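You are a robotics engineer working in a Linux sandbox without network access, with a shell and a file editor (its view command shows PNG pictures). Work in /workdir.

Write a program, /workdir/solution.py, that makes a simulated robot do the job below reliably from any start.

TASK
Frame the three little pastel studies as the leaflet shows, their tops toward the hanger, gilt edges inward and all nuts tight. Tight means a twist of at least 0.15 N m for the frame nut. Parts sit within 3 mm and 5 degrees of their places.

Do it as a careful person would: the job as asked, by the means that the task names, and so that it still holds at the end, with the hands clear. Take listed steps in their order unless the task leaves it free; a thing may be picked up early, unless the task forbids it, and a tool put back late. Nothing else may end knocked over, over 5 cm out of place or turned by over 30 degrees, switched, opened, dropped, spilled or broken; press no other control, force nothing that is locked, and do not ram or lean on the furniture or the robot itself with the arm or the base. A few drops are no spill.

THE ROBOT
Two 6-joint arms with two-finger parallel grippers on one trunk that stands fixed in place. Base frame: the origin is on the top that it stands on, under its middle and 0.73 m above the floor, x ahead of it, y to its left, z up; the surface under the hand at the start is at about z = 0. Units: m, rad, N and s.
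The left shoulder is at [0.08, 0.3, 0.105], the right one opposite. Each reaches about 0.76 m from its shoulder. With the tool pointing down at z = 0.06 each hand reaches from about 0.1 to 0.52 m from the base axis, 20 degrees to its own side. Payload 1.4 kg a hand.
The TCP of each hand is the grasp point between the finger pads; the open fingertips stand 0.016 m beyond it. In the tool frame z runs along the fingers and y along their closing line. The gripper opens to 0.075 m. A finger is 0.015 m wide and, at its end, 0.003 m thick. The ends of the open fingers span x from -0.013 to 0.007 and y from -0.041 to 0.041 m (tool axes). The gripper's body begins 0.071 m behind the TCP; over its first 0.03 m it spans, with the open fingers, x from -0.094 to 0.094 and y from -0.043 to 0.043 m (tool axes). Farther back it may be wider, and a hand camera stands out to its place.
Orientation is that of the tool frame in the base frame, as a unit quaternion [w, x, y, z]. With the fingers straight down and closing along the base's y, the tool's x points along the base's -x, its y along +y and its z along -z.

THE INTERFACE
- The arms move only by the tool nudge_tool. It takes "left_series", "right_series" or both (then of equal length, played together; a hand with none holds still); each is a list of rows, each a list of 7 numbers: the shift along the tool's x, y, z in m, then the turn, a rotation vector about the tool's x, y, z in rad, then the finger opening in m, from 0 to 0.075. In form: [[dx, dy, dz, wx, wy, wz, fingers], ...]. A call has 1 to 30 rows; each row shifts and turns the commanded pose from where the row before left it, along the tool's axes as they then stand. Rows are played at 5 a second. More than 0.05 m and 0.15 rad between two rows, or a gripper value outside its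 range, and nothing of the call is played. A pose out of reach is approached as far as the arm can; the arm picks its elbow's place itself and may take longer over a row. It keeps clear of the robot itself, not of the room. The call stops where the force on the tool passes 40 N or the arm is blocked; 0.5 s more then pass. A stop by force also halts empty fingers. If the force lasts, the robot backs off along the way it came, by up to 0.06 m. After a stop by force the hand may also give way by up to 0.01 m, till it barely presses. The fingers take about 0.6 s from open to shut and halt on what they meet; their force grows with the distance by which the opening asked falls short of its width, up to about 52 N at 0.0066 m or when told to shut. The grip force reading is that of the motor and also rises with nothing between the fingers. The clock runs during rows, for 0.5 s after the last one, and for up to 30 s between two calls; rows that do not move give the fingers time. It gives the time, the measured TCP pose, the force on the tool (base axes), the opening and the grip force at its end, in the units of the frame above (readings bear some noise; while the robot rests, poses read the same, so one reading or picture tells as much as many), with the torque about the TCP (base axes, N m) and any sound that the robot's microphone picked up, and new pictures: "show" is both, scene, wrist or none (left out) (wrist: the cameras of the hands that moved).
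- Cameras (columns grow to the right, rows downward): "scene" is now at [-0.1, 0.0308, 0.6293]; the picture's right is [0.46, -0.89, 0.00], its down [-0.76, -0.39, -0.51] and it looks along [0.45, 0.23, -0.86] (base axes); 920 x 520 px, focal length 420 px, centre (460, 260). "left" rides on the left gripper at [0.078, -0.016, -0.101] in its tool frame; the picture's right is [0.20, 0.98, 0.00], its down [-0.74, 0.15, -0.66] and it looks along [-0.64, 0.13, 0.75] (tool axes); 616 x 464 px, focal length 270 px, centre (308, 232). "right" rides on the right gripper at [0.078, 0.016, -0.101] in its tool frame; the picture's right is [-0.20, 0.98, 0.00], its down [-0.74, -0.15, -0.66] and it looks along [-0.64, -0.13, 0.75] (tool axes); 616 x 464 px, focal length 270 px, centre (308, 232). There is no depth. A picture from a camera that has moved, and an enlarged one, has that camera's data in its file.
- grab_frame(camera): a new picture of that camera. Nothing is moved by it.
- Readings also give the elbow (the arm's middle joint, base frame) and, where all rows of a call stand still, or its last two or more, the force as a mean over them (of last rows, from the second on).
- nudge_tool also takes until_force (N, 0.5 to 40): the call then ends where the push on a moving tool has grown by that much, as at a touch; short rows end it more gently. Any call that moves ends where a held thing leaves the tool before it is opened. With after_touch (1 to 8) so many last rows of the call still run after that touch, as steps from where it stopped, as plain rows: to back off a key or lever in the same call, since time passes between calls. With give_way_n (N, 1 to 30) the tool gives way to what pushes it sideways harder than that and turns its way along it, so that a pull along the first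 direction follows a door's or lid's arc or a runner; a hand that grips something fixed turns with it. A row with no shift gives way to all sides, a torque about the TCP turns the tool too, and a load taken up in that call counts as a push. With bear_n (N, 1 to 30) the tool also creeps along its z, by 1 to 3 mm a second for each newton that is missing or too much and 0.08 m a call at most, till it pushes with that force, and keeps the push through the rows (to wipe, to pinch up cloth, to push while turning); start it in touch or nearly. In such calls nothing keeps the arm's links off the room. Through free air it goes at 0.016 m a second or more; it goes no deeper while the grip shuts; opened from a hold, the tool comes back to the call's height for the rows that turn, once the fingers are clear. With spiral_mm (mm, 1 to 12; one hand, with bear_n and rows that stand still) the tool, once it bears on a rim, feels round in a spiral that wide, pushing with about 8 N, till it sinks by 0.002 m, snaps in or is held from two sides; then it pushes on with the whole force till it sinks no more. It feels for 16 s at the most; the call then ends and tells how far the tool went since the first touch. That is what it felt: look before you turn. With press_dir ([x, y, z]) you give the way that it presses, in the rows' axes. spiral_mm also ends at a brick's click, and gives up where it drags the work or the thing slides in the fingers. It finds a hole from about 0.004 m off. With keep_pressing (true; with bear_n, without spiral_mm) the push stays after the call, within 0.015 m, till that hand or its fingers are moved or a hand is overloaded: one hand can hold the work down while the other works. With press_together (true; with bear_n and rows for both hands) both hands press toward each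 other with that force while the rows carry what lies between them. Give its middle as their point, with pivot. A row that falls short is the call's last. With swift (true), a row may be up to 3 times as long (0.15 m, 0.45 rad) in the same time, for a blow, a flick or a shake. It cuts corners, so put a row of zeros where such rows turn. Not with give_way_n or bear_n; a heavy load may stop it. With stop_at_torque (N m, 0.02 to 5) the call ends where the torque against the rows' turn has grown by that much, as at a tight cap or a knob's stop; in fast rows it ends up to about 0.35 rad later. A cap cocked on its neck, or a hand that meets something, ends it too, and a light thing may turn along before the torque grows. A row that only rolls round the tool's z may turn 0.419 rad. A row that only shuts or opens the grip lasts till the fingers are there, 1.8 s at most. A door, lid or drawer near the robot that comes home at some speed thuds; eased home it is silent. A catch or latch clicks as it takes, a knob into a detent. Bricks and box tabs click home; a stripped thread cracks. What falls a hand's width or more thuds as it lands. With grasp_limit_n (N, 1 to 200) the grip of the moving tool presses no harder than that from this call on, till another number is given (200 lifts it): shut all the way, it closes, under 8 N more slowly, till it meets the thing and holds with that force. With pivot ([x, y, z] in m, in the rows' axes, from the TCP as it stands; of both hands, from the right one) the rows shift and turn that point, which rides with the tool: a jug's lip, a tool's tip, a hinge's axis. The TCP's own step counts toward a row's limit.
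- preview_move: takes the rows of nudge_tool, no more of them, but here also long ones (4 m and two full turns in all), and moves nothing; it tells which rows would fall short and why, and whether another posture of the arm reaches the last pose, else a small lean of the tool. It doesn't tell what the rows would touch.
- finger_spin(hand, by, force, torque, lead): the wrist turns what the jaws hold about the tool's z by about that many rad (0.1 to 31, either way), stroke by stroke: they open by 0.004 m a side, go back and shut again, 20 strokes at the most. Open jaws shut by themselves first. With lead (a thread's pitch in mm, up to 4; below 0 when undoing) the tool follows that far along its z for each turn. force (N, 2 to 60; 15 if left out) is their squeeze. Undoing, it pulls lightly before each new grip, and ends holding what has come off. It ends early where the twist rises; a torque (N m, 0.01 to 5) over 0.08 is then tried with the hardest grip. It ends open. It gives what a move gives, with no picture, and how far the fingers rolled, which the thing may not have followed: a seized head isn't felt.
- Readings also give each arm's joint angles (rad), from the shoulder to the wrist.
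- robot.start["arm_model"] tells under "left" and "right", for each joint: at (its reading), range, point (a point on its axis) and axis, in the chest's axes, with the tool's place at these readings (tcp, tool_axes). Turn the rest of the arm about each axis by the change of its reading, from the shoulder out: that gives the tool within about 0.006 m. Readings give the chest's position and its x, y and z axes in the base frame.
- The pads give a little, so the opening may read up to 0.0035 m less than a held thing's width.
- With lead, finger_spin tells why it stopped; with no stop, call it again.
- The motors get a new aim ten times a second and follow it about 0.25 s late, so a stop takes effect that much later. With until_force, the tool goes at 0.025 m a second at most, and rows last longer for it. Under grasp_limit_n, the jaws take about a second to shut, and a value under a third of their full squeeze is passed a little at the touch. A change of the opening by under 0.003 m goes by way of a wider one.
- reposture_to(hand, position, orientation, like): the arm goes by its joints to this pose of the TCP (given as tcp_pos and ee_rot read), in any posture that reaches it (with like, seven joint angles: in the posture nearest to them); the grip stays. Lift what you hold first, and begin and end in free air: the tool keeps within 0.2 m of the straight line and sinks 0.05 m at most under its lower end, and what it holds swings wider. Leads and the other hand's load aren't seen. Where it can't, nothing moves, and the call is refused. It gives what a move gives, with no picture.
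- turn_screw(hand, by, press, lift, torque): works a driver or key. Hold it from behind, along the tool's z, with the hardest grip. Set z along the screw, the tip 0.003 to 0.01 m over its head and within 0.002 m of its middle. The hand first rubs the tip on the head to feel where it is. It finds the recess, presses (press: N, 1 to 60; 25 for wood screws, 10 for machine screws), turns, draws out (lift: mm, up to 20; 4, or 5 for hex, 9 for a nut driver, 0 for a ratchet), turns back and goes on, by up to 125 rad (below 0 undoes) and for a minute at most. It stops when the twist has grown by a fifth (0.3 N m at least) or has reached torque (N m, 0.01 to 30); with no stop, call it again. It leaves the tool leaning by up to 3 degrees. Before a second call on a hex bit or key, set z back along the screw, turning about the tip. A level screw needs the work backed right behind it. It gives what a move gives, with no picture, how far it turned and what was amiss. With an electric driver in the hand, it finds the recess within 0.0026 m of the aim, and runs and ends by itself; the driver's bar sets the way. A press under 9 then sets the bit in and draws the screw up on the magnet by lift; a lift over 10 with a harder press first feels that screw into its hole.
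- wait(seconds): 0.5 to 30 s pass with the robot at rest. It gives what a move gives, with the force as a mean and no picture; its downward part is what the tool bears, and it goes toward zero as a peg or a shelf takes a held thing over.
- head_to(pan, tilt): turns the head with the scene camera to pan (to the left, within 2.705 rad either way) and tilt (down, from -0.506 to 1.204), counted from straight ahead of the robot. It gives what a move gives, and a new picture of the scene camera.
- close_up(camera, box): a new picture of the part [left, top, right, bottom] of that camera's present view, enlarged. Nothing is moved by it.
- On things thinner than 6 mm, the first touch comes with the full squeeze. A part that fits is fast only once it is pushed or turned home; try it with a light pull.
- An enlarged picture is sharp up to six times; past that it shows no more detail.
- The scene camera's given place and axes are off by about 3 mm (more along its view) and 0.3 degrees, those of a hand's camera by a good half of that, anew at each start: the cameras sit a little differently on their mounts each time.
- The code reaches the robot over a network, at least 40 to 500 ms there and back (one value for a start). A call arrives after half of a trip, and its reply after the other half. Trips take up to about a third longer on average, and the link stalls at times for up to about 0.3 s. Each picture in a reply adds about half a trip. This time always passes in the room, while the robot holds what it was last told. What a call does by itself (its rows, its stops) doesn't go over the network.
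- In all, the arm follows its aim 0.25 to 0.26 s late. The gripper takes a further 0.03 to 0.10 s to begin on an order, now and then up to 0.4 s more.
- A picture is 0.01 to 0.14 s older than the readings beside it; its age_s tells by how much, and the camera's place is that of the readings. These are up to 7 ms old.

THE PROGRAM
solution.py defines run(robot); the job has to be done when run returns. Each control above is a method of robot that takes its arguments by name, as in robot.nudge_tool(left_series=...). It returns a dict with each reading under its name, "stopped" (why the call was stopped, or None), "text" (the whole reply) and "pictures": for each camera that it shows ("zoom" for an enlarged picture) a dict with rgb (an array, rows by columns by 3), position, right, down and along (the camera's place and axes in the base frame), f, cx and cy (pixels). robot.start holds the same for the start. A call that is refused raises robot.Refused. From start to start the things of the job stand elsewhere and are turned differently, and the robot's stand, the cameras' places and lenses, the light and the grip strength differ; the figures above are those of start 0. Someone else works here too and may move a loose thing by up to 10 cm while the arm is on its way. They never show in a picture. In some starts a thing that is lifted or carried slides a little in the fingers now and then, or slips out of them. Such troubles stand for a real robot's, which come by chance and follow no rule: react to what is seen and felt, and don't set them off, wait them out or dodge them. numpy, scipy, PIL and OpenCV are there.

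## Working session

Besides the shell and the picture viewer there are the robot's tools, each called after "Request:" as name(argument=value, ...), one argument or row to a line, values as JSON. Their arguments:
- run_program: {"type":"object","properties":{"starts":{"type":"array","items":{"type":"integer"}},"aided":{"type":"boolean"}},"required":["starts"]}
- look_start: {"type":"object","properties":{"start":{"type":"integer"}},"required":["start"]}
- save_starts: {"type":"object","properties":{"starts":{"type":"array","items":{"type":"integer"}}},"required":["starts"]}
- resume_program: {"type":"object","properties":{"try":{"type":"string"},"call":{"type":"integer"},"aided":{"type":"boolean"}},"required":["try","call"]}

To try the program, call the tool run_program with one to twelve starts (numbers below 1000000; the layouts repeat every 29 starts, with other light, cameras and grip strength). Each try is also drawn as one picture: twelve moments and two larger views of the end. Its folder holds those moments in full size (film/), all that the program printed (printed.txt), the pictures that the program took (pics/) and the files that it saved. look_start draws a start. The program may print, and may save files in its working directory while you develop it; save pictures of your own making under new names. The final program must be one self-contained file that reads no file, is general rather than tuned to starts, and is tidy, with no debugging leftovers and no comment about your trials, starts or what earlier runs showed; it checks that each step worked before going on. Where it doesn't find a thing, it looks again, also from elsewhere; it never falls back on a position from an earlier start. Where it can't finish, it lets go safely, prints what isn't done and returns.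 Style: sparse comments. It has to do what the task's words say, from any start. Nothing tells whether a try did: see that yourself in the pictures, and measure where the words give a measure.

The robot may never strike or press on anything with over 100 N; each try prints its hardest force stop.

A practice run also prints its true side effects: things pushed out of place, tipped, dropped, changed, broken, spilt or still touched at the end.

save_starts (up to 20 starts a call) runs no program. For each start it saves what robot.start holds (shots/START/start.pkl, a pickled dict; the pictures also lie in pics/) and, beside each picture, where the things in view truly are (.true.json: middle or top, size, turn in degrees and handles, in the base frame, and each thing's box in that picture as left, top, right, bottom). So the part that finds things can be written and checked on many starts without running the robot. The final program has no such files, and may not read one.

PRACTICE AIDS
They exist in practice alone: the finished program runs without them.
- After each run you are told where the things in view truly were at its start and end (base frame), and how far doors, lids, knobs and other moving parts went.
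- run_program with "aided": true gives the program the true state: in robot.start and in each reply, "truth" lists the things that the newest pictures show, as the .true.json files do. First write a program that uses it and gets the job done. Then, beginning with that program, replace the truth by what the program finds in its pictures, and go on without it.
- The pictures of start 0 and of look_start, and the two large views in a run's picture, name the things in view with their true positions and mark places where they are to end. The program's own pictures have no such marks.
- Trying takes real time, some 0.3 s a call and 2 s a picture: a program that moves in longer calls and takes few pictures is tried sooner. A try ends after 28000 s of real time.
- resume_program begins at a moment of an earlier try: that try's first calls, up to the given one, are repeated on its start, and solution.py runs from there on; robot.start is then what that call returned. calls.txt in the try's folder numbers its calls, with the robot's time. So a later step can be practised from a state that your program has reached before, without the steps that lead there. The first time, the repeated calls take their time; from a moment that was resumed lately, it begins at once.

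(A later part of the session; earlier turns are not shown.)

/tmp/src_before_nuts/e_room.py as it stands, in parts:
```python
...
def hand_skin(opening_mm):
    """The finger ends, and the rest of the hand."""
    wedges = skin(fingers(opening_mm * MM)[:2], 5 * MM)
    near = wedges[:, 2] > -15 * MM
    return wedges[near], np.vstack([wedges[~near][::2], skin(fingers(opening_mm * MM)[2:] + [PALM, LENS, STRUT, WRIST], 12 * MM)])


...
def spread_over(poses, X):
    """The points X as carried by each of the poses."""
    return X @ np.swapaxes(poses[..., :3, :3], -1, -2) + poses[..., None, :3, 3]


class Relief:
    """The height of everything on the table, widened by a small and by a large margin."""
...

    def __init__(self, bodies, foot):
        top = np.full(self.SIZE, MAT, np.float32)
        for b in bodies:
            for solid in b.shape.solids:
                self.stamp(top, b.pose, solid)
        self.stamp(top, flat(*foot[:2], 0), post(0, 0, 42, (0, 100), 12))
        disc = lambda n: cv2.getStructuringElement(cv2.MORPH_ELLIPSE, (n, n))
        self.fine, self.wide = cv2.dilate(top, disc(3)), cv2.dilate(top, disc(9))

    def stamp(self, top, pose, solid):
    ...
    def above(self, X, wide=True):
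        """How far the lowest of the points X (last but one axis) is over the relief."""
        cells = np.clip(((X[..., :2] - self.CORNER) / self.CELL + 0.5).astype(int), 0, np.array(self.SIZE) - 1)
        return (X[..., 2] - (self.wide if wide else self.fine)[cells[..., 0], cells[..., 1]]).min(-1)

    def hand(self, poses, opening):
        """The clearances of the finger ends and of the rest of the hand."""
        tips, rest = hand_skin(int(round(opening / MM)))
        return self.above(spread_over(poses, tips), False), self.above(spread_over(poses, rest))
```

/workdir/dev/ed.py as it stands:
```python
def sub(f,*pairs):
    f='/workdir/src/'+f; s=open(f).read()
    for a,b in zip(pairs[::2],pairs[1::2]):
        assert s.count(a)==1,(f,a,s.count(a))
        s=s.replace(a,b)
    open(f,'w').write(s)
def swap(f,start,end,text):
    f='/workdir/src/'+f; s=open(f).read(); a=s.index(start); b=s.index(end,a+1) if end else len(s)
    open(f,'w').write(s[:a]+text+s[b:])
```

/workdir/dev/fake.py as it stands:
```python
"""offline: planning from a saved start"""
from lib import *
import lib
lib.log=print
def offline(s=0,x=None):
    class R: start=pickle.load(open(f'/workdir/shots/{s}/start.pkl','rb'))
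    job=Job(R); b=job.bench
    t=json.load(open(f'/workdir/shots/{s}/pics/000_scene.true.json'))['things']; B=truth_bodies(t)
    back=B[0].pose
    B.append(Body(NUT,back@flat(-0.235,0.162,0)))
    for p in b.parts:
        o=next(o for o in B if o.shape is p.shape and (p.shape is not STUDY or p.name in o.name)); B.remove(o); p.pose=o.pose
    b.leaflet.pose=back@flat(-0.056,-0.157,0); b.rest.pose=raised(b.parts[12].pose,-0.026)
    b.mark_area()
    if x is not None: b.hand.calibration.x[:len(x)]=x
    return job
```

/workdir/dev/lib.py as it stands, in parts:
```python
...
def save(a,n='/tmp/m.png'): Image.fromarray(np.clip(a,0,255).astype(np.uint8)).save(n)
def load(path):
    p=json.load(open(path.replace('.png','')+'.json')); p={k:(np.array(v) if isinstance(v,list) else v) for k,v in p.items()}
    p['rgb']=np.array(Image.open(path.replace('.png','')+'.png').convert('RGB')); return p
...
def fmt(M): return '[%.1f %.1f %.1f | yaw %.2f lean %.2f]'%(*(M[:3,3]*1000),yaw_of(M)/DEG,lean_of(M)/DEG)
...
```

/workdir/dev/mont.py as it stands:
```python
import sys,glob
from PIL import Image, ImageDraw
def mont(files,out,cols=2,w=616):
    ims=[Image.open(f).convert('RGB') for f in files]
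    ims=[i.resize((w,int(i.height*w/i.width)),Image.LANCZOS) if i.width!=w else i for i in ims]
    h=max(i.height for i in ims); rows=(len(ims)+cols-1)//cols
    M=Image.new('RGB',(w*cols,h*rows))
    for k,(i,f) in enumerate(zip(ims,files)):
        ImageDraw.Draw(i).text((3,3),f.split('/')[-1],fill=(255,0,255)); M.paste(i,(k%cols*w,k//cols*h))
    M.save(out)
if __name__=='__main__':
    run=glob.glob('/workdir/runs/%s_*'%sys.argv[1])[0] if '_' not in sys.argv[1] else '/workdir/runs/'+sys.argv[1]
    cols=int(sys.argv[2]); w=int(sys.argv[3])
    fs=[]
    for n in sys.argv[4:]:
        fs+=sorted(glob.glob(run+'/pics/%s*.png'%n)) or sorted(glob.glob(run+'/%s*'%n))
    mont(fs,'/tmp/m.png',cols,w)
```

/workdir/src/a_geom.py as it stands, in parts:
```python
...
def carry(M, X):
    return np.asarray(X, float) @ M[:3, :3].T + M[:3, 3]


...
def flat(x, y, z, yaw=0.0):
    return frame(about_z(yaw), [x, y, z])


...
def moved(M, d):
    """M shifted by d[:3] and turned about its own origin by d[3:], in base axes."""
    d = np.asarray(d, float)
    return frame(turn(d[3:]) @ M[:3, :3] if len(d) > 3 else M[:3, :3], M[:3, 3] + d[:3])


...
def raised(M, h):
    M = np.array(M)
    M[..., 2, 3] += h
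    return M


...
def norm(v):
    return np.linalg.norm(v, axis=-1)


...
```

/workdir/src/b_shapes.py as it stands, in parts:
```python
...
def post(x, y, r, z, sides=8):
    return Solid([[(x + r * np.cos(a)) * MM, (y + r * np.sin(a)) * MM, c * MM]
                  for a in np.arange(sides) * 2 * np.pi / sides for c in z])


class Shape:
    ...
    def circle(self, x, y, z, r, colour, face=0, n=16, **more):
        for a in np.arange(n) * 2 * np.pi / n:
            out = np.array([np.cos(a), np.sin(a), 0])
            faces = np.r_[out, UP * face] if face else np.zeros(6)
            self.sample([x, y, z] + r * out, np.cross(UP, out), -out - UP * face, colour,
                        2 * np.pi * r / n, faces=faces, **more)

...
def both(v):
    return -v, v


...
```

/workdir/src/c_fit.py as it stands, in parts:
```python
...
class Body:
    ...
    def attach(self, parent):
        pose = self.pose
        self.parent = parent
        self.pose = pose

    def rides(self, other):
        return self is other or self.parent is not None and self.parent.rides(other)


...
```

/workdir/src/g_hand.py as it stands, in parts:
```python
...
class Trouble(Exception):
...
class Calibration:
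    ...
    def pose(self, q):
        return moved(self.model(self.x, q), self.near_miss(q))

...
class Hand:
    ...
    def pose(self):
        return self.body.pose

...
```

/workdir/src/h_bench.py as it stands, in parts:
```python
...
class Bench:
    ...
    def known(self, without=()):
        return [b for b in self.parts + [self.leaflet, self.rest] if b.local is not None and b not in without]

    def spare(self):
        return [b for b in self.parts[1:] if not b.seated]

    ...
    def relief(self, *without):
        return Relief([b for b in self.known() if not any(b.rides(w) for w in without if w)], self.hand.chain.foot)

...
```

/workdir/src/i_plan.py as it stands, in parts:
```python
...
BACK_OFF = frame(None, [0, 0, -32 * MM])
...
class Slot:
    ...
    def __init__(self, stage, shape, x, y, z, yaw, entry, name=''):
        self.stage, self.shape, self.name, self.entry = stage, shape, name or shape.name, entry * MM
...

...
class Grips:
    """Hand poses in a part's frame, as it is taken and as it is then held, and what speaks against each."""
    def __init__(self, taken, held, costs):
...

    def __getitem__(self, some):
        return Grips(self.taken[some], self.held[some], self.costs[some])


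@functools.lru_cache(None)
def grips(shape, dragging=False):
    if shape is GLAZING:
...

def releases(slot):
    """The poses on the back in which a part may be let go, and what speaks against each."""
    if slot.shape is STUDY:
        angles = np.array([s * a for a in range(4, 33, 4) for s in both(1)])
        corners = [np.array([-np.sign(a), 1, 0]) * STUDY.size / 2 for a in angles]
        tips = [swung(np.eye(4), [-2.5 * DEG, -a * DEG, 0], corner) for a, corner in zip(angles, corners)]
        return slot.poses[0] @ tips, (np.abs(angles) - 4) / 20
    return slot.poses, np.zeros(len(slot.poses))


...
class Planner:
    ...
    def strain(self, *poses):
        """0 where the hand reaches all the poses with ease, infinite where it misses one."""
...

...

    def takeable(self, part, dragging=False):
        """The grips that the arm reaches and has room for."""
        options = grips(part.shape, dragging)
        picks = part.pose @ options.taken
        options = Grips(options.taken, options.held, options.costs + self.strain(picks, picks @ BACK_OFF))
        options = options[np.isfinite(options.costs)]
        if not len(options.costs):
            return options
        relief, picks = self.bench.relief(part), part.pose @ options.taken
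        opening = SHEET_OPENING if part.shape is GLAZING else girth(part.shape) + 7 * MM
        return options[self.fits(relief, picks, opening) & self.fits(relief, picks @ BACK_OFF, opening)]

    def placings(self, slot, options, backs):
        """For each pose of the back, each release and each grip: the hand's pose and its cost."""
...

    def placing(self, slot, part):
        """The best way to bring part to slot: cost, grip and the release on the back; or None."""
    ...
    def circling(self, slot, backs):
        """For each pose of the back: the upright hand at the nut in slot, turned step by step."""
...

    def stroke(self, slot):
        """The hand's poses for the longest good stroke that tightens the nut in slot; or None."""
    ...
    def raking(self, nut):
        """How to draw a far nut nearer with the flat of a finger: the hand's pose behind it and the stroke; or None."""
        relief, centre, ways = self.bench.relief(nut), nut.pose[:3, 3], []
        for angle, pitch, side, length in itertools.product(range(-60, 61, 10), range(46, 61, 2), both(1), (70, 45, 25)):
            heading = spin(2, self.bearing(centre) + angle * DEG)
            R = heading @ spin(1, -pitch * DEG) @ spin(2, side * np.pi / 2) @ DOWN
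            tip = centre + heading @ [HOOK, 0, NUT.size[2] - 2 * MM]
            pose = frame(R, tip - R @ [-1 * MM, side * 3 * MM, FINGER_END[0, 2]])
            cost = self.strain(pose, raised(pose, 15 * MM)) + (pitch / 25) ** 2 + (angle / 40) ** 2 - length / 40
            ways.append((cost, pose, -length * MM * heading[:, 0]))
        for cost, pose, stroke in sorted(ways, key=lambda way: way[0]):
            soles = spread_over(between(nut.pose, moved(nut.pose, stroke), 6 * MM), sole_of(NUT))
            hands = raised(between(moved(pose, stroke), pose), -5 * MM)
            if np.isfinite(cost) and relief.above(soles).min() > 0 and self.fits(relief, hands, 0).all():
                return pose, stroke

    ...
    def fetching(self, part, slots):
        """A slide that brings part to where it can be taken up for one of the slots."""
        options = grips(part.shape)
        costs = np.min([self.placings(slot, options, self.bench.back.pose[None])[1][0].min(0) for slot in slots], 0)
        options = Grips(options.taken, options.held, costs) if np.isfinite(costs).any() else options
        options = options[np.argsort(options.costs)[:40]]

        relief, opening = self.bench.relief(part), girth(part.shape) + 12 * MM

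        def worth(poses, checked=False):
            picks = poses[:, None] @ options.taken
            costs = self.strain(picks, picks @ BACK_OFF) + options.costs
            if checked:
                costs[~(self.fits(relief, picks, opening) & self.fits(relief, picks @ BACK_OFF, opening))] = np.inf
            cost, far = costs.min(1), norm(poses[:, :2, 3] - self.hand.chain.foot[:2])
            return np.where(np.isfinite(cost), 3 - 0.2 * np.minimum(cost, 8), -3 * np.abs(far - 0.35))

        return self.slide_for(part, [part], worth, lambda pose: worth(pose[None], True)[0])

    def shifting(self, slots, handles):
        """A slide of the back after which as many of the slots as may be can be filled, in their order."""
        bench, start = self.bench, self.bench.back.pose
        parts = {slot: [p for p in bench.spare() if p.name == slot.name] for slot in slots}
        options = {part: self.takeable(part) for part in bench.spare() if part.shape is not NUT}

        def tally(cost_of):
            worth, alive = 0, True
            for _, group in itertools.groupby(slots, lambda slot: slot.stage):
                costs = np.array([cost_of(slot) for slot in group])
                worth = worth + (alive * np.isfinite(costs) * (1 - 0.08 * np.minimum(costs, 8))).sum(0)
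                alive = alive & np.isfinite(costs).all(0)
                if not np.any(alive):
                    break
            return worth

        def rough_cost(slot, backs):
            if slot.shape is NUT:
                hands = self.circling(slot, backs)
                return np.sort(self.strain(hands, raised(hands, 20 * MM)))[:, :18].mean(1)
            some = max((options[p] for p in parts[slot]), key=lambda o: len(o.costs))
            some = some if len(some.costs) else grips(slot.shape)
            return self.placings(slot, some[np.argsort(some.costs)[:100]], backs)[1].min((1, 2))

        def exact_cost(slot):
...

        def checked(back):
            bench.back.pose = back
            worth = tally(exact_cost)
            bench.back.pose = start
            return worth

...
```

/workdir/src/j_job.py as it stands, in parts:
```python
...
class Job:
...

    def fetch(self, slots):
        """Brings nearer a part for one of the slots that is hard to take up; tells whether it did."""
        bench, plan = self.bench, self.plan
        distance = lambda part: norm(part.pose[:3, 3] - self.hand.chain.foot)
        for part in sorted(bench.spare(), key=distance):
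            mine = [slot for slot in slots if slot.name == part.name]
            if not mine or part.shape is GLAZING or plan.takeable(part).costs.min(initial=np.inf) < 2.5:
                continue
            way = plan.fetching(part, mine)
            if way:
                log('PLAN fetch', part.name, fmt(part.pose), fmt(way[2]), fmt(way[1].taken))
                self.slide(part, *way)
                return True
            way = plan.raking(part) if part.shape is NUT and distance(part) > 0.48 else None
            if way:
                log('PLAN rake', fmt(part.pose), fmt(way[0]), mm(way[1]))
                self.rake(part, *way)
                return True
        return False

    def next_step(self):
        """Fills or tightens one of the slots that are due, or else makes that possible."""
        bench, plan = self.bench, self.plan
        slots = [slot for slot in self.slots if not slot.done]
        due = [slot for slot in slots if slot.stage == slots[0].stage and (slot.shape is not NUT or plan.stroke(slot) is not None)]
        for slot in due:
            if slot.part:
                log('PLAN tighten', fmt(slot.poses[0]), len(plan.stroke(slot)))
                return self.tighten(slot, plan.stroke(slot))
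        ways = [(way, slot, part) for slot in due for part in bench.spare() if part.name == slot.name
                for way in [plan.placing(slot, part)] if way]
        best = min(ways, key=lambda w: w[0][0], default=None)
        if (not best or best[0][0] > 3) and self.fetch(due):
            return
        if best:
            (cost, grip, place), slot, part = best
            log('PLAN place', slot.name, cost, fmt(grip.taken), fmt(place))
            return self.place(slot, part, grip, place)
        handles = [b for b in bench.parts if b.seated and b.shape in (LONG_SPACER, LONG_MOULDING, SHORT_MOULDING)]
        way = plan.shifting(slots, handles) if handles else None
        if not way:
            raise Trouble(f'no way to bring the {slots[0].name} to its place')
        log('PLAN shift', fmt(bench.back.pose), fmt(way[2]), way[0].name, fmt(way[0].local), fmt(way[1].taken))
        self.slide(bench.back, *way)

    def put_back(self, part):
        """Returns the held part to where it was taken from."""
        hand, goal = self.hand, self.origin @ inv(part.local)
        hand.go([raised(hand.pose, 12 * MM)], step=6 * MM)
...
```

```bash
cd /workdir/dev; cat > t_plan.py <<'E'
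from fake import *
import sys, resource
job=offline(int(sys.argv[1]), eval(sys.argv[2]) if len(sys.argv)>2 else None); b=job.bench; plan=job.plan
if len(sys.argv)>3: plan.rng=np.random.default_rng(int(sys.argv[3]))
lib.mm=lambda v:(np.asarray(v)*1000).round(1).tolist()
def place(slot,part,grip,pl):
    part.pose=b.back.pose@min(slot.poses,key=lambda M:norm(gap(M,pl))); part.attach(b.back); slot.part=part; part.seated=True
def slide(load,part,grip,end): load.pose=end
def rake(nut,poke,stroke): nut.pose=moved(nut.pose,stroke)
def tighten(slot,way): slot.tight=True
job.place,job.slide,job.rake,job.tighten=place,slide,rake,tighten
def top(name):
    im=np.full((560,900,3),60,np.uint8); P=lambda X:np.c_[X[:,0]*1000,(0.42-X[:,1])*1000].astype(np.int32)
    for p in sorted(b.known(),key=lambda p:p.pose[2,3]):
        c={BACK:(200,200,200),NUT:(255,200,0),GLAZING:(100,200,255),STUDY:(0,200,0),LEAFLET:(200,100,100)}.get(p.shape,(255,255,255) if 'spacer' in p.name else (150,90,0))
        cv2.polylines(im,[cv2.convexHull(P(carry(p.pose,p.shape.corners)))],True,c,2)
    f=P(b.hand.chain.foot[None])[0]
    for r in (40,480,600): cv2.circle(im,tuple(int(v) for v in f),r,(255,0,255),1)
    ax,lo,hi=b.area; cv2.polylines(im,[P(np.array([[lo[0],lo[1]],[lo[0],hi[1]],[hi[0],hi[1]],[hi[0],lo[1]]])@ax.T)],True,(0,255,255),1)
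    save(im,name)
t00=time.time(); fails=0; nf=0
for it in range(70):
    if all(s.done for s in job.slots): print('DONE',it,'fails',nf); break
    t0=time.time()
    try: job.next_step(); fails=0
    except Trouble as t:
        fails+=1; nf+=1; print('fail',t)
        if nf==1: top('/tmp/plans/%s.png'%sys.argv[1])
        if fails>6: print('STUCK',t); break
    plan.whim=0.01+0.3*fails
    if time.time()-t0>2: print('   %.1fs'%(time.time()-t0))
print('total %.0fs, %d MB'%(time.time()-t00,resource.getrusage(resource.RUSAGE_SELF).ru_maxrss/1024))
E
export OMP_NUM_THREADS=1 OPENBLAS_NUM_THREADS=1
(python3 t_plan.py 14 > /tmp/plans/14.txt; python3 t_plan.py 17 > /tmp/plans/17.txt) & python3 t_plan.py 16 > /tmp/plans/16.txt; wait
for s in 14 16 17; do grep -v "PLAN place\|PLAN tight" /tmp/plans/$s.txt | cut -c1-130; echo; done; grep -H "STUCK\|DONE" /tmp/plans/2[78].txt
python3 -c "
from mont import *
mont(['/tmp/plans/%d.png'%s for s in (14,16,17)],'/tmp/m.png',2,700)"
```

```text
PLAN fetch long spacer [756.0 302.0 9.0 | yaw 179.00 lean 0.00] [568.8 291.5 9.0 | yaw -177.92 lean 0.00] [130.0 -0.0 20.7 | yaw 1
PLAN shift [524.2 146.5 9.0 | yaw -1.00 lean 0.00] [529.5 172.3 9.0 | yaw -69.56 lean 0.00] long spacer [0.0 68.0 12.0 | yaw 180.0
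   6.1s
PLAN shift [529.5 172.3 9.0 | yaw -69.56 lean 0.00] [477.0 189.2 9.0 | yaw -77.56 lean 0.00] long spacer [0.0 68.0 12.0 | yaw 180.
   5.4s
PLAN fetch long spacer [756.0 254.0 9.0 | yaw 179.00 lean 0.00] [680.0 273.7 9.0 | yaw 169.83 lean 0.00] [105.7 -0.0 20.4 | yaw 18
fail no way to bring the glazing to its place
   3.2s
fail no way to bring the glazing to its place
   3.1s
fail no way to bring the glazing to its place
   3.2s
fail no way to bring the glazing to its place
   3.1s
fail no way to bring the glazing to its place
   3.1s
fail no way to bring the glazing to its place
   3.1s
fail no way to bring the glazing to its place
STUCK no way to bring the glazing to its place
total 35s, 252 MB

PLAN fetch long spacer [753.0 309.0 9.0 | yaw 180.00 lean 0.00] [568.5 311.7 9.0 | yaw 178.85 lean 0.00] [130.0 -0.0 20.7 | yaw 18
PLAN fetch long spacer [753.0 261.0 9.0 | yaw 180.00 lean 0.00] [620.8 275.6 9.0 | yaw 179.81 lean 0.00] [129.2 -0.0 20.9 | yaw 18
PLAN shift [523.0 151.5 9.0 | yaw -0.00 lean 0.00] [528.7 193.4 9.0 | yaw -71.11 lean 0.00] long spacer [0.0 -68.0 12.0 | yaw 180.
   4.7s
PLAN shift [528.7 193.4 9.0 | yaw -71.11 lean 0.00] [471.5 186.9 9.0 | yaw -75.86 lean 0.00] long spacer [0.0 -68.0 12.0 | yaw 180
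   3.4s
fail no way to bring the glazing to its place
   3.4s
fail no way to bring the glazing to its place
   3.0s
fail no way to bring the glazing to its place
   3.3s
fail no way to bring the glazing to its place
   3.4s
fail no way to bring the glazing to its place
   3.5s
fail no way to bring the glazing to its place
   3.3s
fail no way to bring the glazing to its place
STUCK no way to bring the glazing to its place
total 33s, 252 MB

PLAN fetch long spacer [728.0 266.0 9.0 | yaw 180.00 lean 0.00] [543.8 266.2 9.0 | yaw 178.71 lean 0.00] [129.2 -0.0 20.9 | yaw 18
PLAN fetch long spacer [729.0 314.0 9.0 | yaw 180.00 lean 0.00] [580.4 312.6 9.0 | yaw -176.94 lean 0.00] [129.2 -0.0 20.9 | yaw 1
PLAN shift [498.0 156.5 9.0 | yaw -0.00 lean 0.00] [488.6 199.4 9.0 | yaw -72.96 lean 0.00] long spacer [0.0 -68.0 12.0 | yaw 180.
   4.2s
PLAN shift [488.6 199.4 9.0 | yaw -72.96 lean 0.00] [499.0 189.5 9.0 | yaw -46.18 lean 0.00] long spacer [0.0 -68.0 12.0 | yaw 180
   2.0s
PLAN shift [499.0 189.5 9.0 | yaw -46.18 lean 0.00] [401.8 166.4 9.0 | yaw -74.91 lean 0.00] long moulding [0.0 -68.0 33.0 | yaw 0
   2.0s
fail no way to bring the short moulding to its place
fail no way to bring the short moulding to its place
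fail no way to bring the short moulding to its place
fail no way to bring the short moulding to its place
fail no way to bring the short moulding to its place
fail no way to bring the short moulding to its place
fail no way to bring the short moulding to its place
STUCK no way to bring the short moulding to its place
total 20s, 248 MB

/tmp/plans/27.txt:DONE 31
/tmp/plans/28.txt:DONE 31
```

View /tmp/m.png

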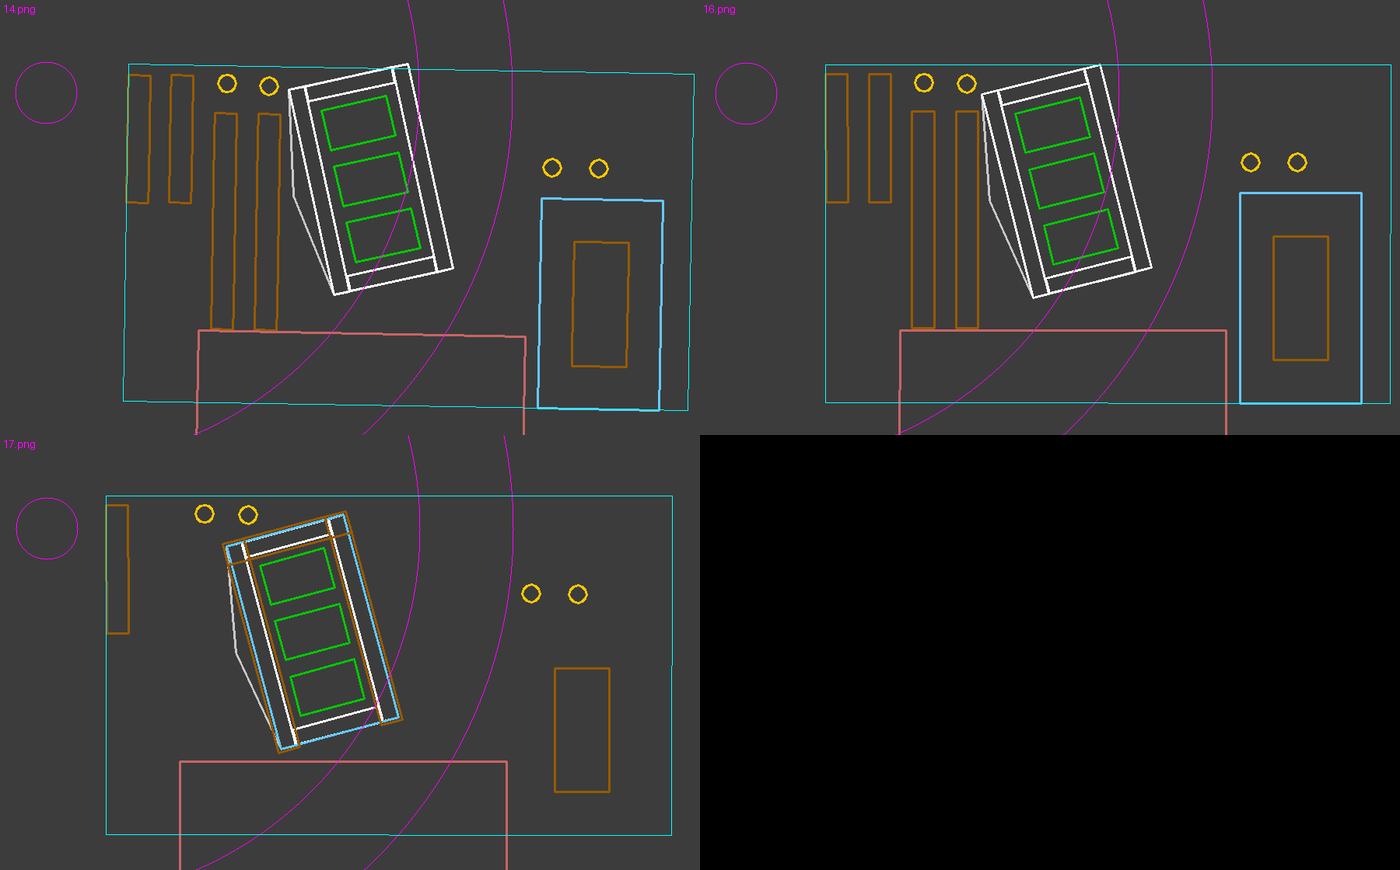

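```bash
cd /workdir/dev; cat > t_g2.py <<'E'
from fake import *
import sys
for s in range(29):
  out=[]
  for x in (None,[0,0,0,8.4*DEG,0,0,0.033,0,0]):
    job=offline(s,x); b=job.bench; plan=job.plan
    g=b.parts[12]; o=plan.takeable(g)
    oo=grips(GLAZING); picks=g.pose@oo.taken
    st=plan.strain(picks,picks@BACK_OFF)
    ms=[p for p in b.parts if p.shape is SHORT_MOULDING]
    out+=[len(o.costs), '%.2f'%o.costs.min(initial=np.inf), int(np.isfinite(st).sum()), [len(plan.takeable(m).costs) for m in ms],'|']
  print(s,fmt(g.pose),mm(b.hand.chain.foot) if 0 else b.hand.chain.foot.round(3),*out)
E
python3 t_g2.py
```

```text
0 [753.0 46.0 35.0 | yaw -89.00 lean 0.00] [0.06  0.3   0.105] 0 inf 323 [183, 16] | 0 inf 335 [169, 3] |
1 [754.0 48.0 35.0 | yaw -90.00 lean 0.00] [0.06  0.3   0.105] 0 inf 332 [186, 31] | 0 inf 343 [177, 2] |
2 [769.0 45.0 35.0 | yaw -87.00 lean 0.00] [0.06  0.3   0.105] 0 inf 296 [181, 67] | 0 inf 315 [174, 12] |
3 [763.0 41.0 35.0 | yaw -88.00 lean 0.00] [0.06  0.3   0.105] 0 inf 307 [183, 53] | 0 inf 321 [175, 8] |
4 [764.0 48.0 35.0 | yaw -89.00 lean 0.00] [0.06  0.3   0.105] 0 inf 316 [186, 95] | 0 inf 333 [177, 5] |
5 [749.0 9.0 35.0 | yaw -92.00 lean 0.00] [0.06  0.3   0.105] 0 inf 314 [184, 96] | 0 inf 328 [179, 6] |
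6 [765.0 25.0 35.0 | yaw -92.00 lean 0.00] [0.06  0.3   0.105] 0 inf 321 [192, 174] | 0 inf 336 [184, 10] |
7 [750.0 24.0 35.0 | yaw -92.00 lean 0.00] [0.06  0.3   0.105] 0 inf 330 [188, 108] | 0 inf 340 [179, 3] |
8 [767.0 40.0 35.0 | yaw -90.00 lean 0.00] [0.06  0.3   0.105] 0 inf 319 [187, 152] | 0 inf 333 [179, 6] |
9 [757.0 40.0 35.0 | yaw -91.00 lean 0.00] [0.06  0.3   0.105] 0 inf 332 [188, 99] | 0 inf 343 [177, 3] |
10 [744.0 30.0 35.0 | yaw -91.00 lean 0.00] [0.06  0.3   0.105] 0 inf 326 [186, 17] | 0 inf 340 [168, 1] |
11 [772.0 33.0 35.0 | yaw -89.00 lean 0.00] [0.06  0.3   0.105] 0 inf 298 [187, 163] | 0 inf 317 [177, 11] |
12 [750.0 31.0 35.0 | yaw -92.00 lean 0.00] [0.06  0.3   0.105] 0 inf 334 [187, 76] | 0 inf 346 [180, 2] |
13 [769.0 47.0 35.0 | yaw -89.00 lean 0.00] [0.06  0.3   0.105] 0 inf 312 [188, 147] | 0 inf 331 [181, 7] |
14 [772.0 28.0 35.0 | yaw -91.00 lean 0.00] [0.06  0.3   0.105] 0 inf 309 [190, 177] | 0 inf 327 [183, 14] |
15 [752.0 23.0 35.0 | yaw -92.00 lean 0.00] [0.06  0.3   0.105] 0 inf 327 [187, 110] | 0 inf 339 [179, 2] |
16 [772.0 36.0 35.0 | yaw -90.00 lean 0.00] [0.06  0.3   0.105] 0 inf 312 [190, 174] | 0 inf 327 [183, 11] |
17 [748.0 40.0 35.0 | yaw -90.00 lean 0.00] [0.06  0.3   0.105] 0 inf 325 [184, 14] | 0 inf 338 [166, 2] |
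18 [750.0 47.0 35.0 | yaw -89.00 lean 0.00] [0.06  0.3   0.105] 0 inf 324 [183, 12] | 0 inf 336 [161, 2] |
19 [760.0 30.0 35.0 | yaw -89.00 lean 0.00] [0.06  0.3   0.105] 0 inf 306 [183, 64] | 0 inf 320 [175, 9] |
20 [764.0 39.0 35.0 | yaw -89.00 lean 0.00] [0.06  0.3   0.105] 0 inf 308 [186, 119] | 0 inf 326 [179, 7] |
21 [746.0 32.0 35.0 | yaw -91.00 lean 0.00] [0.06  0.3   0.105] 0 inf 328 [185, 17] | 0 inf 342 [173, 2] |
22 [756.0 22.0 35.0 | yaw -90.00 lean 0.00] [0.06  0.3   0.105] 0 inf 307 [184, 76] | 0 inf 322 [177, 8] |
23 [762.0 40.0 35.0 | yaw -89.00 lean 0.00] [0.06  0.3   0.105] 0 inf 313 [185, 78] | 0 inf 328 [176, 7] |
24 [775.0 42.0 35.0 | yaw -90.00 lean 0.00] [0.06  0.3   0.105] 0 inf 313 [190, 174] | 0 inf 330 [183, 11] |
25 [753.0 23.0 35.0 | yaw -90.00 lean 0.00] [0.06  0.3   0.105] 0 inf 312 [184, 42] | 0 inf 325 [176, 7] |
26 [758.0 45.0 35.0 | yaw -88.00 lean 0.00] [0.06  0.3   0.105] 0 inf 312 [182, 22] | 0 inf 325 [169, 7] |
27 [763.0 28.0 35.0 | yaw -91.00 lean 0.00] [0.06  0.3   0.105] 0 inf 319 [187, 151] | 0 inf 333 [180, 7] |
28 [753.0 25.0 35.0 | yaw -91.00 lean 0.00] [0.06  0.3   0.105] 0 inf 318 [186, 62] | 0 inf 334 [177, 4] |
```

```bash
cd /workdir/dev; cat ed.py; python3 - <<'E'
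from ed import *
sub('e_room.py','''    def __init__(self, bodies, foot):''','''    def __init__(self, bodies, foot=None):''',
'''        self.stamp(top, flat(*foot[:2], 0), post(0, 0, 42, (0, 100), 12))
''','''        if foot is not None:
            self.stamp(top, flat(*foot[:2], 0), post(0, 0, 42, (0, 100), 12))
''')
sub('i_plan.py','''    def takeable(self, part, dragging=False):
        """The grips that the arm reaches and has room for."""''','''    def takeable(self, part, dragging=False, without=None):
        """The grips that the arm reaches and has room for."""''',
'''relief, picks = self.bench.relief(part), part.pose @ options.taken''','''relief, picks = self.bench.relief(part, without), part.pose @ options.taken''',
'''        options = {part: self.takeable(part) for part in bench.spare() if part.shape is not NUT}
''','''        options = {part: self.takeable(part, without=bench.back) for part in bench.spare() if part.shape is not NUT}
        outline = Relief([b for b in bench.parts if b.rides(bench.back)])
''',
'''            some = max((options[p] for p in parts[slot]), key=lambda o: len(o.costs))
            some = some if len(some.costs) else grips(slot.shape)
            return self.placings(slot, some[np.argsort(some.costs)[:100]], backs)[1].min((1, 2))
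''','''            part = max(parts[slot], key=lambda p: len(options[p].costs))
            some = options[part] if len(options[part].costs) else grips(slot.shape)
            some = some[np.argsort(some.costs)[:100]]
            costs = self.placings(slot, some, backs)[1].min(1)
            if slot.shape is GLAZING:
                palms = spread_over(part.pose @ some.taken @ BACK_OFF, hand_skin(28)[1])
                palms = np.take_along_axis(palms, np.argsort(palms[..., 2])[:, :400:8, None], 1)
                costs[np.array([outline.above(spread_over(start @ inv(M), palms)) for M in backs]) < 3 * MM] = np.inf
            return costs.min(1)
''')
sub('j_job.py','''    def fetch(self, slots):
        """Brings nearer a part for one of the slots that is hard to take up; tells whether it did."""''','''    def fetch(self, slots, easy=2.5):
        """Brings nearer a part for one of the slots that is hard to take up; tells whether it did."""''',
'''costs.min(initial=np.inf) < 2.5:''','''costs.min(initial=np.inf) < easy:''',
'''        if not way:
            raise Trouble(f'no way to bring the {slots[0].name} to its place')
        log('PLAN shift', fmt(bench.back.pose), fmt(way[2]), way[0].name, fmt(way[0].local), fmt(way[1].taken))
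        self.slide(bench.back, *way)
''','''        if way:
            log('PLAN shift', fmt(bench.back.pose), fmt(way[2]), way[0].name, fmt(way[0].local), fmt(way[1].taken))
            self.slide(bench.back, *way)
        elif not self.fetch(due, 0):
            raise Trouble(f'no way to bring the {slots[0].name} to its place')
''')
E
export OMP_NUM_THREADS=1 OPENBLAS_NUM_THREADS=1
python3 -c "
from lib import *
print(len(hand_skin(28)[1]))"
(python3 t_plan.py 14 > /tmp/plans/14.txt; python3 t_plan.py 17 > /tmp/plans/17.txt) & python3 t_plan.py 16 > /tmp/plans/16.txt; wait
for s in 14 16 17; do grep -v "PLAN place\|PLAN tight" /tmp/plans/$s.txt | cut -c1-130; echo; done
```

```text
def sub(f,*pairs):
    f='/workdir/src/'+f; s=open(f).read()
    for a,b in zip(pairs[::2],pairs[1::2]):
        assert s.count(a)==1,(f,a,s.count(a))
        s=s.replace(a,b)
    open(f,'w').write(s)
def swap(f,start,end,text):
    f='/workdir/src/'+f; s=open(f).read(); a=s.index(start); b=s.index(end,a+1) if end else len(s)
    open(f,'w').write(s[:a]+text+s[b:])
880
PLAN fetch long spacer [756.0 302.0 9.0 | yaw 179.00 lean 0.00] [568.8 291.5 9.0 | yaw -177.92 lean 0.00] [130.0 -0.0 20.7 | yaw 1
fail no way to bring the long spacer to its place
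   4.8s
fail no way to bring the long spacer to its place
   4.4s
fail no way to bring the long spacer to its place
   4.7s
fail no way to bring the long spacer to its place
   4.4s
fail no way to bring the long spacer to its place
   4.1s
fail no way to bring the long spacer to its place
   4.6s
fail no way to bring the long spacer to its place
STUCK no way to bring the long spacer to its place
total 32s, 225 MB

PLAN fetch long spacer [753.0 309.0 9.0 | yaw 180.00 lean 0.00] [568.5 311.7 9.0 | yaw 178.85 lean 0.00] [130.0 -0.0 20.7 | yaw 18
PLAN fetch long spacer [753.0 261.0 9.0 | yaw 180.00 lean 0.00] [620.8 275.6 9.0 | yaw 179.81 lean 0.00] [129.2 -0.0 20.9 | yaw 18
PLAN shift [523.0 151.5 9.0 | yaw -0.00 lean 0.00] [524.3 169.0 9.0 | yaw 40.91 lean 0.00] long spacer [0.0 68.0 12.0 | yaw 180.00
   3.7s
PLAN shift [524.3 169.0 9.0 | yaw 40.91 lean 0.00] [378.5 177.6 9.0 | yaw 46.89 lean 0.00] long moulding [0.0 68.0 33.0 | yaw 180.
PLAN rake [708.0 211.0 9.0 | yaw 180.00 lean 0.00] [719.9 210.4 35.0 | yaw 82.18 lean 134.00] [-69.3, 9.5, -0.0]
PLAN fetch nut [638.7 220.5 9.0 | yaw 180.00 lean 0.00] [525.6 299.8 9.0 | yaw 180.00 lean 0.00] [1.6 -1.6 21.9 | yaw 135.00 lean 
PLAN shift [378.5 177.6 9.0 | yaw 46.89 lean 0.00] [332.7 168.0 9.0 | yaw 61.79 lean 0.00] long moulding [0.0 68.0 33.0 | yaw 180.
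PLAN rake [768.0 211.0 9.0 | yaw 180.00 lean 0.00] [777.1 209.2 32.6 | yaw 72.84 lean 122.00] [-66.9, 20.7, -0.0]
PLAN rake [701.1 231.7 9.0 | yaw 180.00 lean 0.00] [713.0 231.4 35.0 | yaw 83.92 lean 134.00] [-69.6, 7.4, -0.0]
PLAN fetch nut [631.5 239.1 9.0 | yaw 180.00 lean 0.00] [532.2 233.0 9.0 | yaw 180.00 lean 0.00] [2.0 -0.0 22.2 | yaw 180.00 lean 
DONE 30 fails 0
total 11s, 250 MB

PLAN fetch long spacer [728.0 266.0 9.0 | yaw 180.00 lean 0.00] [543.8 266.2 9.0 | yaw 178.71 lean 0.00] [129.2 -0.0 20.9 | yaw 18
PLAN fetch long spacer [729.0 314.0 9.0 | yaw 180.00 lean 0.00] [580.4 312.6 9.0 | yaw -176.94 lean 0.00] [129.2 -0.0 20.9 | yaw 1
PLAN shift [498.0 156.5 9.0 | yaw -0.00 lean 0.00] [499.9 198.8 9.0 | yaw 47.75 lean 0.00] long spacer [0.0 68.0 12.0 | yaw 180.00
   4.2s
PLAN shift [499.9 198.8 9.0 | yaw 47.75 lean 0.00] [373.2 202.7 9.0 | yaw 21.89 lean 0.00] short moulding [-125.0 0.0 33.0 | yaw -
PLAN rake [683.0 216.0 9.0 | yaw 180.00 lean 0.00] [694.9 215.4 35.0 | yaw 82.32 lean 134.00] [-69.4, 9.4, -0.0]
PLAN fetch nut [613.6 225.4 9.0 | yaw 180.00 lean 0.00] [544.6 268.8 9.0 | yaw 180.00 lean 0.00] [2.0 -0.0 22.2 | yaw 180.00 lean 
PLAN shift [373.2 202.7 9.0 | yaw 21.89 lean 0.00] [298.0 194.3 9.0 | yaw 22.26 lean 0.00] short moulding [-125.0 0.0 33.0 | yaw -
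PLAN rake [743.0 215.0 9.0 | yaw 180.00 lean 0.00] [753.3 212.9 33.8 | yaw 72.90 lean 128.00] [-66.9, 20.6, -0.0]
PLAN rake [676.1 235.6 9.0 | yaw 180.00 lean 0.00] [688.0 235.3 35.0 | yaw 84.03 lean 134.00] [-69.6, 7.3, -0.0]
PLAN fetch nut [606.5 242.9 9.0 | yaw 180.00 lean 0.00] [530.2 242.1 9.0 | yaw 180.00 lean 0.00] [1.7 -0.0 22.4 | yaw 180.00 lean 
DONE 30 fails 0
total 12s, 240 MB
```

```bash
cd /workdir/dev; cat > t_g2.py <<'E'
import sys; sys.argv=['','14']
src=open('t_plan.py').read().replace("if nf==1: top('/tmp/plans/%s.png'%sys.argv[1])","top('/tmp/m.png'); break")
exec(src)
p=[p for p in b.spare() if p.shape is LONG_SPACER][0]
print(fmt(p.pose))
for dr in (0,1):
  for wo in (None,b.back):
    o=plan.takeable(p,dr,wo); print(dr,wo is not None,len(o.costs),np.sort(o.costs)[:5],[fmt(M) for M in o[np.argsort(o.costs)[:2]].taken])
E
python3 t_g2.py | tail -7
```

```text
fail no way to bring the long spacer to its place
total 6s, 224 MB
[756.0 254.0 9.0 | yaw 179.00 lean 0.00]
0 False 0 [] []
0 True 1 [5.5426] ['[47.1 -0.0 19.3 | yaw 180.00 lean 135.00]']
1 False 0 [] []
1 True 10 [2.1777 2.4977 2.6544 2.9937 3.0044] ['[130.0 -0.0 20.7 | yaw 180.00 lean 150.00]', '[105.7 -0.0 20.4 | yaw 180.00 lean 145.00]']
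```

View /tmp/m.png

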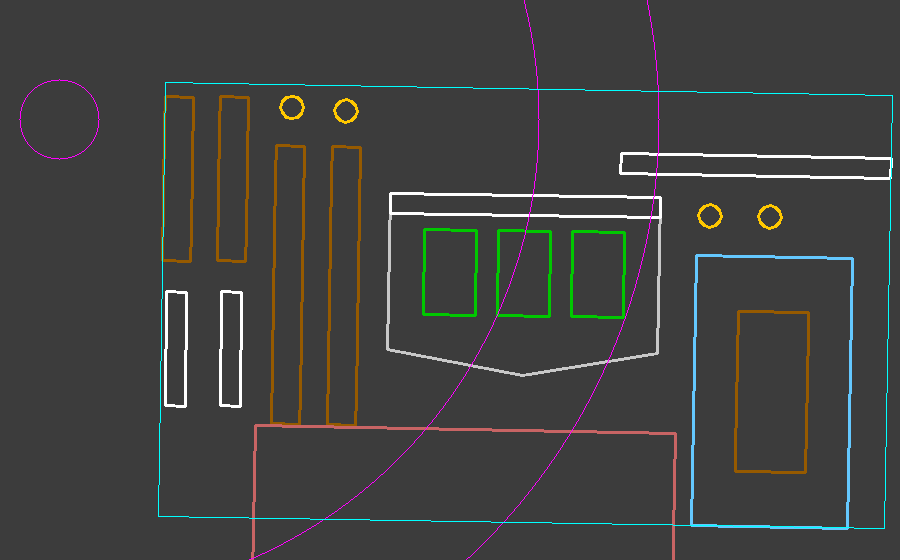

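```bash
cd /workdir/dev; python3 - <<'E'
from ed import *
swap('i_plan.py','''        options = {part: self.takeable(part, without=bench.back)''','''        def tally(''','''        options = {part: self.takeable(part, without=bench.back) for part in bench.spare()}
        far = {part: self.takeable(part, True, bench.back) for part, some in options.items() if awkward(part, some)}
        outline = Relief([b for b in bench.parts if b.rides(bench.back)])

''')
swap('i_plan.py','''        def rough_cost(slot, backs):''','''        def checked(back):''','''        def blocked(part, some, backs):
            """For each pose of the back and each grip: whether the back is in the hand's way."""
            palms = spread_over(part.pose @ some.taken, hand_skin(30)[1])
            palms = np.take_along_axis(palms, np.argsort(palms[..., 2])[:, :400:6, None], 1)
            return np.array([outline.above(spread_over(start @ inv(M), palms)) for M in backs]) < 3 * MM

        def rough_cost(slot, backs):
            if slot.shape is NUT:
                hands = self.circling(slot, backs)
                return np.sort(self.strain(hands, raised(hands, 20 * MM)))[:, :18].mean(1)
            part = max(parts[slot], key=lambda p: len(options[p].costs))
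            some = (grips(slot.shape) if part in far else options[part]).best(100)
            costs = self.placings(slot, some, backs)[1].min(1)
            costs[blocked(part, far[part].best(20), backs).all(1) if part in far else blocked(part, some, backs)] = np.inf
            return costs.min(1, initial=np.inf)

        def draggable(part):
            return len(self.takeable(part, True).costs) or part.shape is NUT and self.raking(part)

        def exact_cost(slot):
            if slot.shape is NUT:
                way = self.stroke(slot)
                return (25 - len(way)) / 6 if way is not None and (slot.part or any(map(draggable, parts[slot]))) else np.inf
            ways = [self.placing(slot, part) for part in parts[slot]]
            return min([np.inf] + [way[0] for way in ways if way] + [2.0 for p in parts[slot] if p in far and draggable(p)])

''')
sub('i_plan.py','''        return Grips(self.taken[some], self.held[some], self.costs[some])
''','''        return Grips(self.taken[some], self.held[some], self.costs[some])

    def best(self, count):
        return self[np.argsort(self.costs)[:count]]
''','''        options = options[np.argsort(options.costs)[:40]]

        relief,''','''        options = options.best(40)
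        relief,''',
'''def releases(slot):''','''def awkward(part, options):
    """Whether part, with these grips open to it, had better be dragged elsewhere before it is taken up."""
    return part.shape is not GLAZING and options.costs.min(initial=np.inf) > 2.5


def releases(slot):''',
'''        relief, centre, ways = self.bench.relief(nut), nut.pose[:3, 3], []
        for angle, pitch, side, length in itertools.product(range(-60, 61, 10), range(46, 61, 2), both(1), (70, 45, 25)):
''','''        relief, centre, ways = self.bench.relief(nut), nut.pose[:3, 3], []
        for angle, pitch, side in itertools.product(range(-60, 61, 10), range(46, 61, 2), both(1)):
''','''            cost = self.strain(pose, raised(pose, 15 * MM)) + (pitch / 25) ** 2 + (angle / 40) ** 2 - length / 40
            ways.append((cost, pose, -length * MM * heading[:, 0]))
''','''            cost = self.strain(pose, raised(pose, 15 * MM)) + (pitch / 25) ** 2 + (angle / 40) ** 2
            ways += [(cost - length / 40, pose, -length * MM * heading[:, 0]) for length in (70, 45, 25) if np.isfinite(cost)]
''','''            if np.isfinite(cost) and relief.above(soles)''','''            if relief.above(soles)''')
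sub('j_job.py','''def fetch(self, slots, easy=2.5):''','''def fetch(self, slots, anyway=False):''',
'''            if not mine or part.shape is GLAZING or plan.takeable(part).costs.min(initial=np.inf) < easy:''',
'''            if not mine or part.shape is GLAZING or not (anyway or awkward(part, plan.takeable(part))):''',
'''self.fetch(due, 0)''','''self.fetch(due, True)''')
E
export OMP_NUM_THREADS=1 OPENBLAS_NUM_THREADS=1
cat > allplans.sh <<'E'
#!/bin/bash
export OMP_NUM_THREADS=1 OPENBLAS_NUM_THREADS=1; cd /workdir/dev
seq 0 28 | xargs -P2 -I{} sh -c "python3 t_plan.py {} '$1' $2 > /tmp/plans/{}.txt 2>&1"
for s in $(seq 0 28); do echo -n "$s:$(grep -h 'STUCK\|DONE\|Error' /tmp/plans/$s.txt)/sh$(grep -c 'PLAN shift' /tmp/plans/$s.txt)/$(tail -1 /tmp/plans/$s.txt | cut -c7-) ; "; done
E
chmod +x allplans.sh; time ./allplans.sh None
```

```text
0:DONE 30 fails 0/sh3/12s, 243 MB ; 1:DONE 29 fails 0/sh2/12s, 247 MB ; 2:DONE 29 fails 0/sh2/13s, 248 MB ; 3:DONE 29 fails 0/sh2/13s, 245 MB ; 4:DONE 30 fails 0/sh3/17s, 247 MB ; 5:DONE 30 fails 0/sh3/14s, 247 MB ; 6:DONE 30 fails 0/sh3/12s, 250 MB ; 7:DONE 29 fails 0/sh2/12s, 247 MB ; 8:DONE 29 fails 0/sh2/14s, 250 MB ; 9:DONE 30 fails 0/sh3/14s, 247 MB ; 10:DONE 29 fails 0/sh2/12s, 239 MB ; 11:DONE 30 fails 0/sh3/13s, 250 MB ; 12:DONE 29 fails 0/sh2/13s, 249 MB ; 13:DONE 29 fails 0/sh2/12s, 251 MB ; 14:STUCK no way to bring the long spacer to its place/sh1/76s, 256 MB ; 15:DONE 30 fails 0/sh3/12s, 247 MB ; 16:DONE 30 fails 0/sh3/12s, 251 MB ; 17:DONE 30 fails 0/sh3/13s, 240 MB ; 18:DONE 30 fails 0/sh3/13s, 238 MB ; 19:DONE 29 fails 0/sh2/13s, 247 MB ; 20:DONE 30 fails 0/sh3/16s, 248 MB ; 21:DONE 29 fails 0/sh2/13s, 241 MB ; 22:DONE 30 fails 0/sh3/15s, 247 MB ; 23:DONE 29 fails 0/sh2/13s, 248 MB ; 24:DONE 30 fails 0/sh3/13s, 250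 MB ; 25:DONE 30 fails 0/sh3/13s, 246 MB ; 26:DONE 30 fails 0/sh3/13s, 244 MB ; 27:DONE 29 fails 0/sh2/13s, 251 MB ; 28:DONE 30 fails 0/sh3/13s, 248 MB ; 
real	3m53.413s
user	7m22.035s
sys	0m13.068s
```

```bash
cd /workdir/dev; cut -c1-200 /tmp/plans/14.txt | head -12; cat >> t_g2.py <<'E'
slots=[s for s in job.slots if not s.done and s.stage==1]
print(fmt(b.back.pose))
o=plan.takeable(p,True)
print('fetching',plan.fetching(p,slots))
E
python3 t_g2.py | tail -8
```

```text
PLAN place pear 0.0011173814658386985 [0.0 0.0 21.5 | yaw 0.00 lean 180.00] [-74.1 0.1 12.7 | yaw 0.00 lean 4.72]
PLAN place hill 0.7070412325091013 [0.0 0.0 21.5 | yaw 0.00 lean 180.00] [72.7 0.2 18.0 | yaw 0.00 lean 16.19]
PLAN place birch 1.1265338045811337 [-1.6 0.0 23.0 | yaw -90.00 lean 171.00] [0.1 0.1 12.7 | yaw 0.00 lean 4.72]
PLAN fetch long spacer [756.0 302.0 9.0 | yaw 179.00 lean 0.00] [568.8 291.5 9.0 | yaw -177.92 lean 0.00] [130.0 -0.0 20.7 | yaw 180.00 lean 150.00]
PLAN place long spacer 0.4716417865587754 [15.9 -0.0 21.0 | yaw 180.00 lean 165.00] [0.0 68.0 12.0 | yaw 180.00 lean 0.00]
PLAN shift [524.2 146.5 9.0 | yaw -1.00 lean 0.00] [521.9 151.6 9.0 | yaw -80.68 lean 0.00] long spacer [0.0 68.0 12.0 | yaw 180.00 lean 0.00] [80.7 -0.0 20.4 | yaw 180.00 lean 145.00]
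   6.7s
fail no way to bring the long spacer to its place
   9.1s
fail no way to bring the long spacer to its place
   9.7s
fail no way to bring the long spacer to its place
total 18s, 255 MB
[756.0 254.0 9.0 | yaw 179.00 lean 0.00]
0 False 0 [] []
0 True 1 [5.5426] ['[47.1 -0.0 19.3 | yaw 180.00 lean 135.00]']
1 False 5 [2.1777 2.4977 2.6544 2.9937 3.0044] ['[130.0 -0.0 20.7 | yaw 180.00 lean 150.00]', '[105.7 -0.0 20.4 | yaw 180.00 lean 145.00]']
1 True 10 [2.1777 2.4977 2.6544 2.9937 3.0044] ['[130.0 -0.0 20.7 | yaw 180.00 lean 150.00]', '[105.7 -0.0 20.4 | yaw 180.00 lean 145.00]']
[521.9 151.6 9.0 | yaw -80.68 lean 0.00]
fetching None
```

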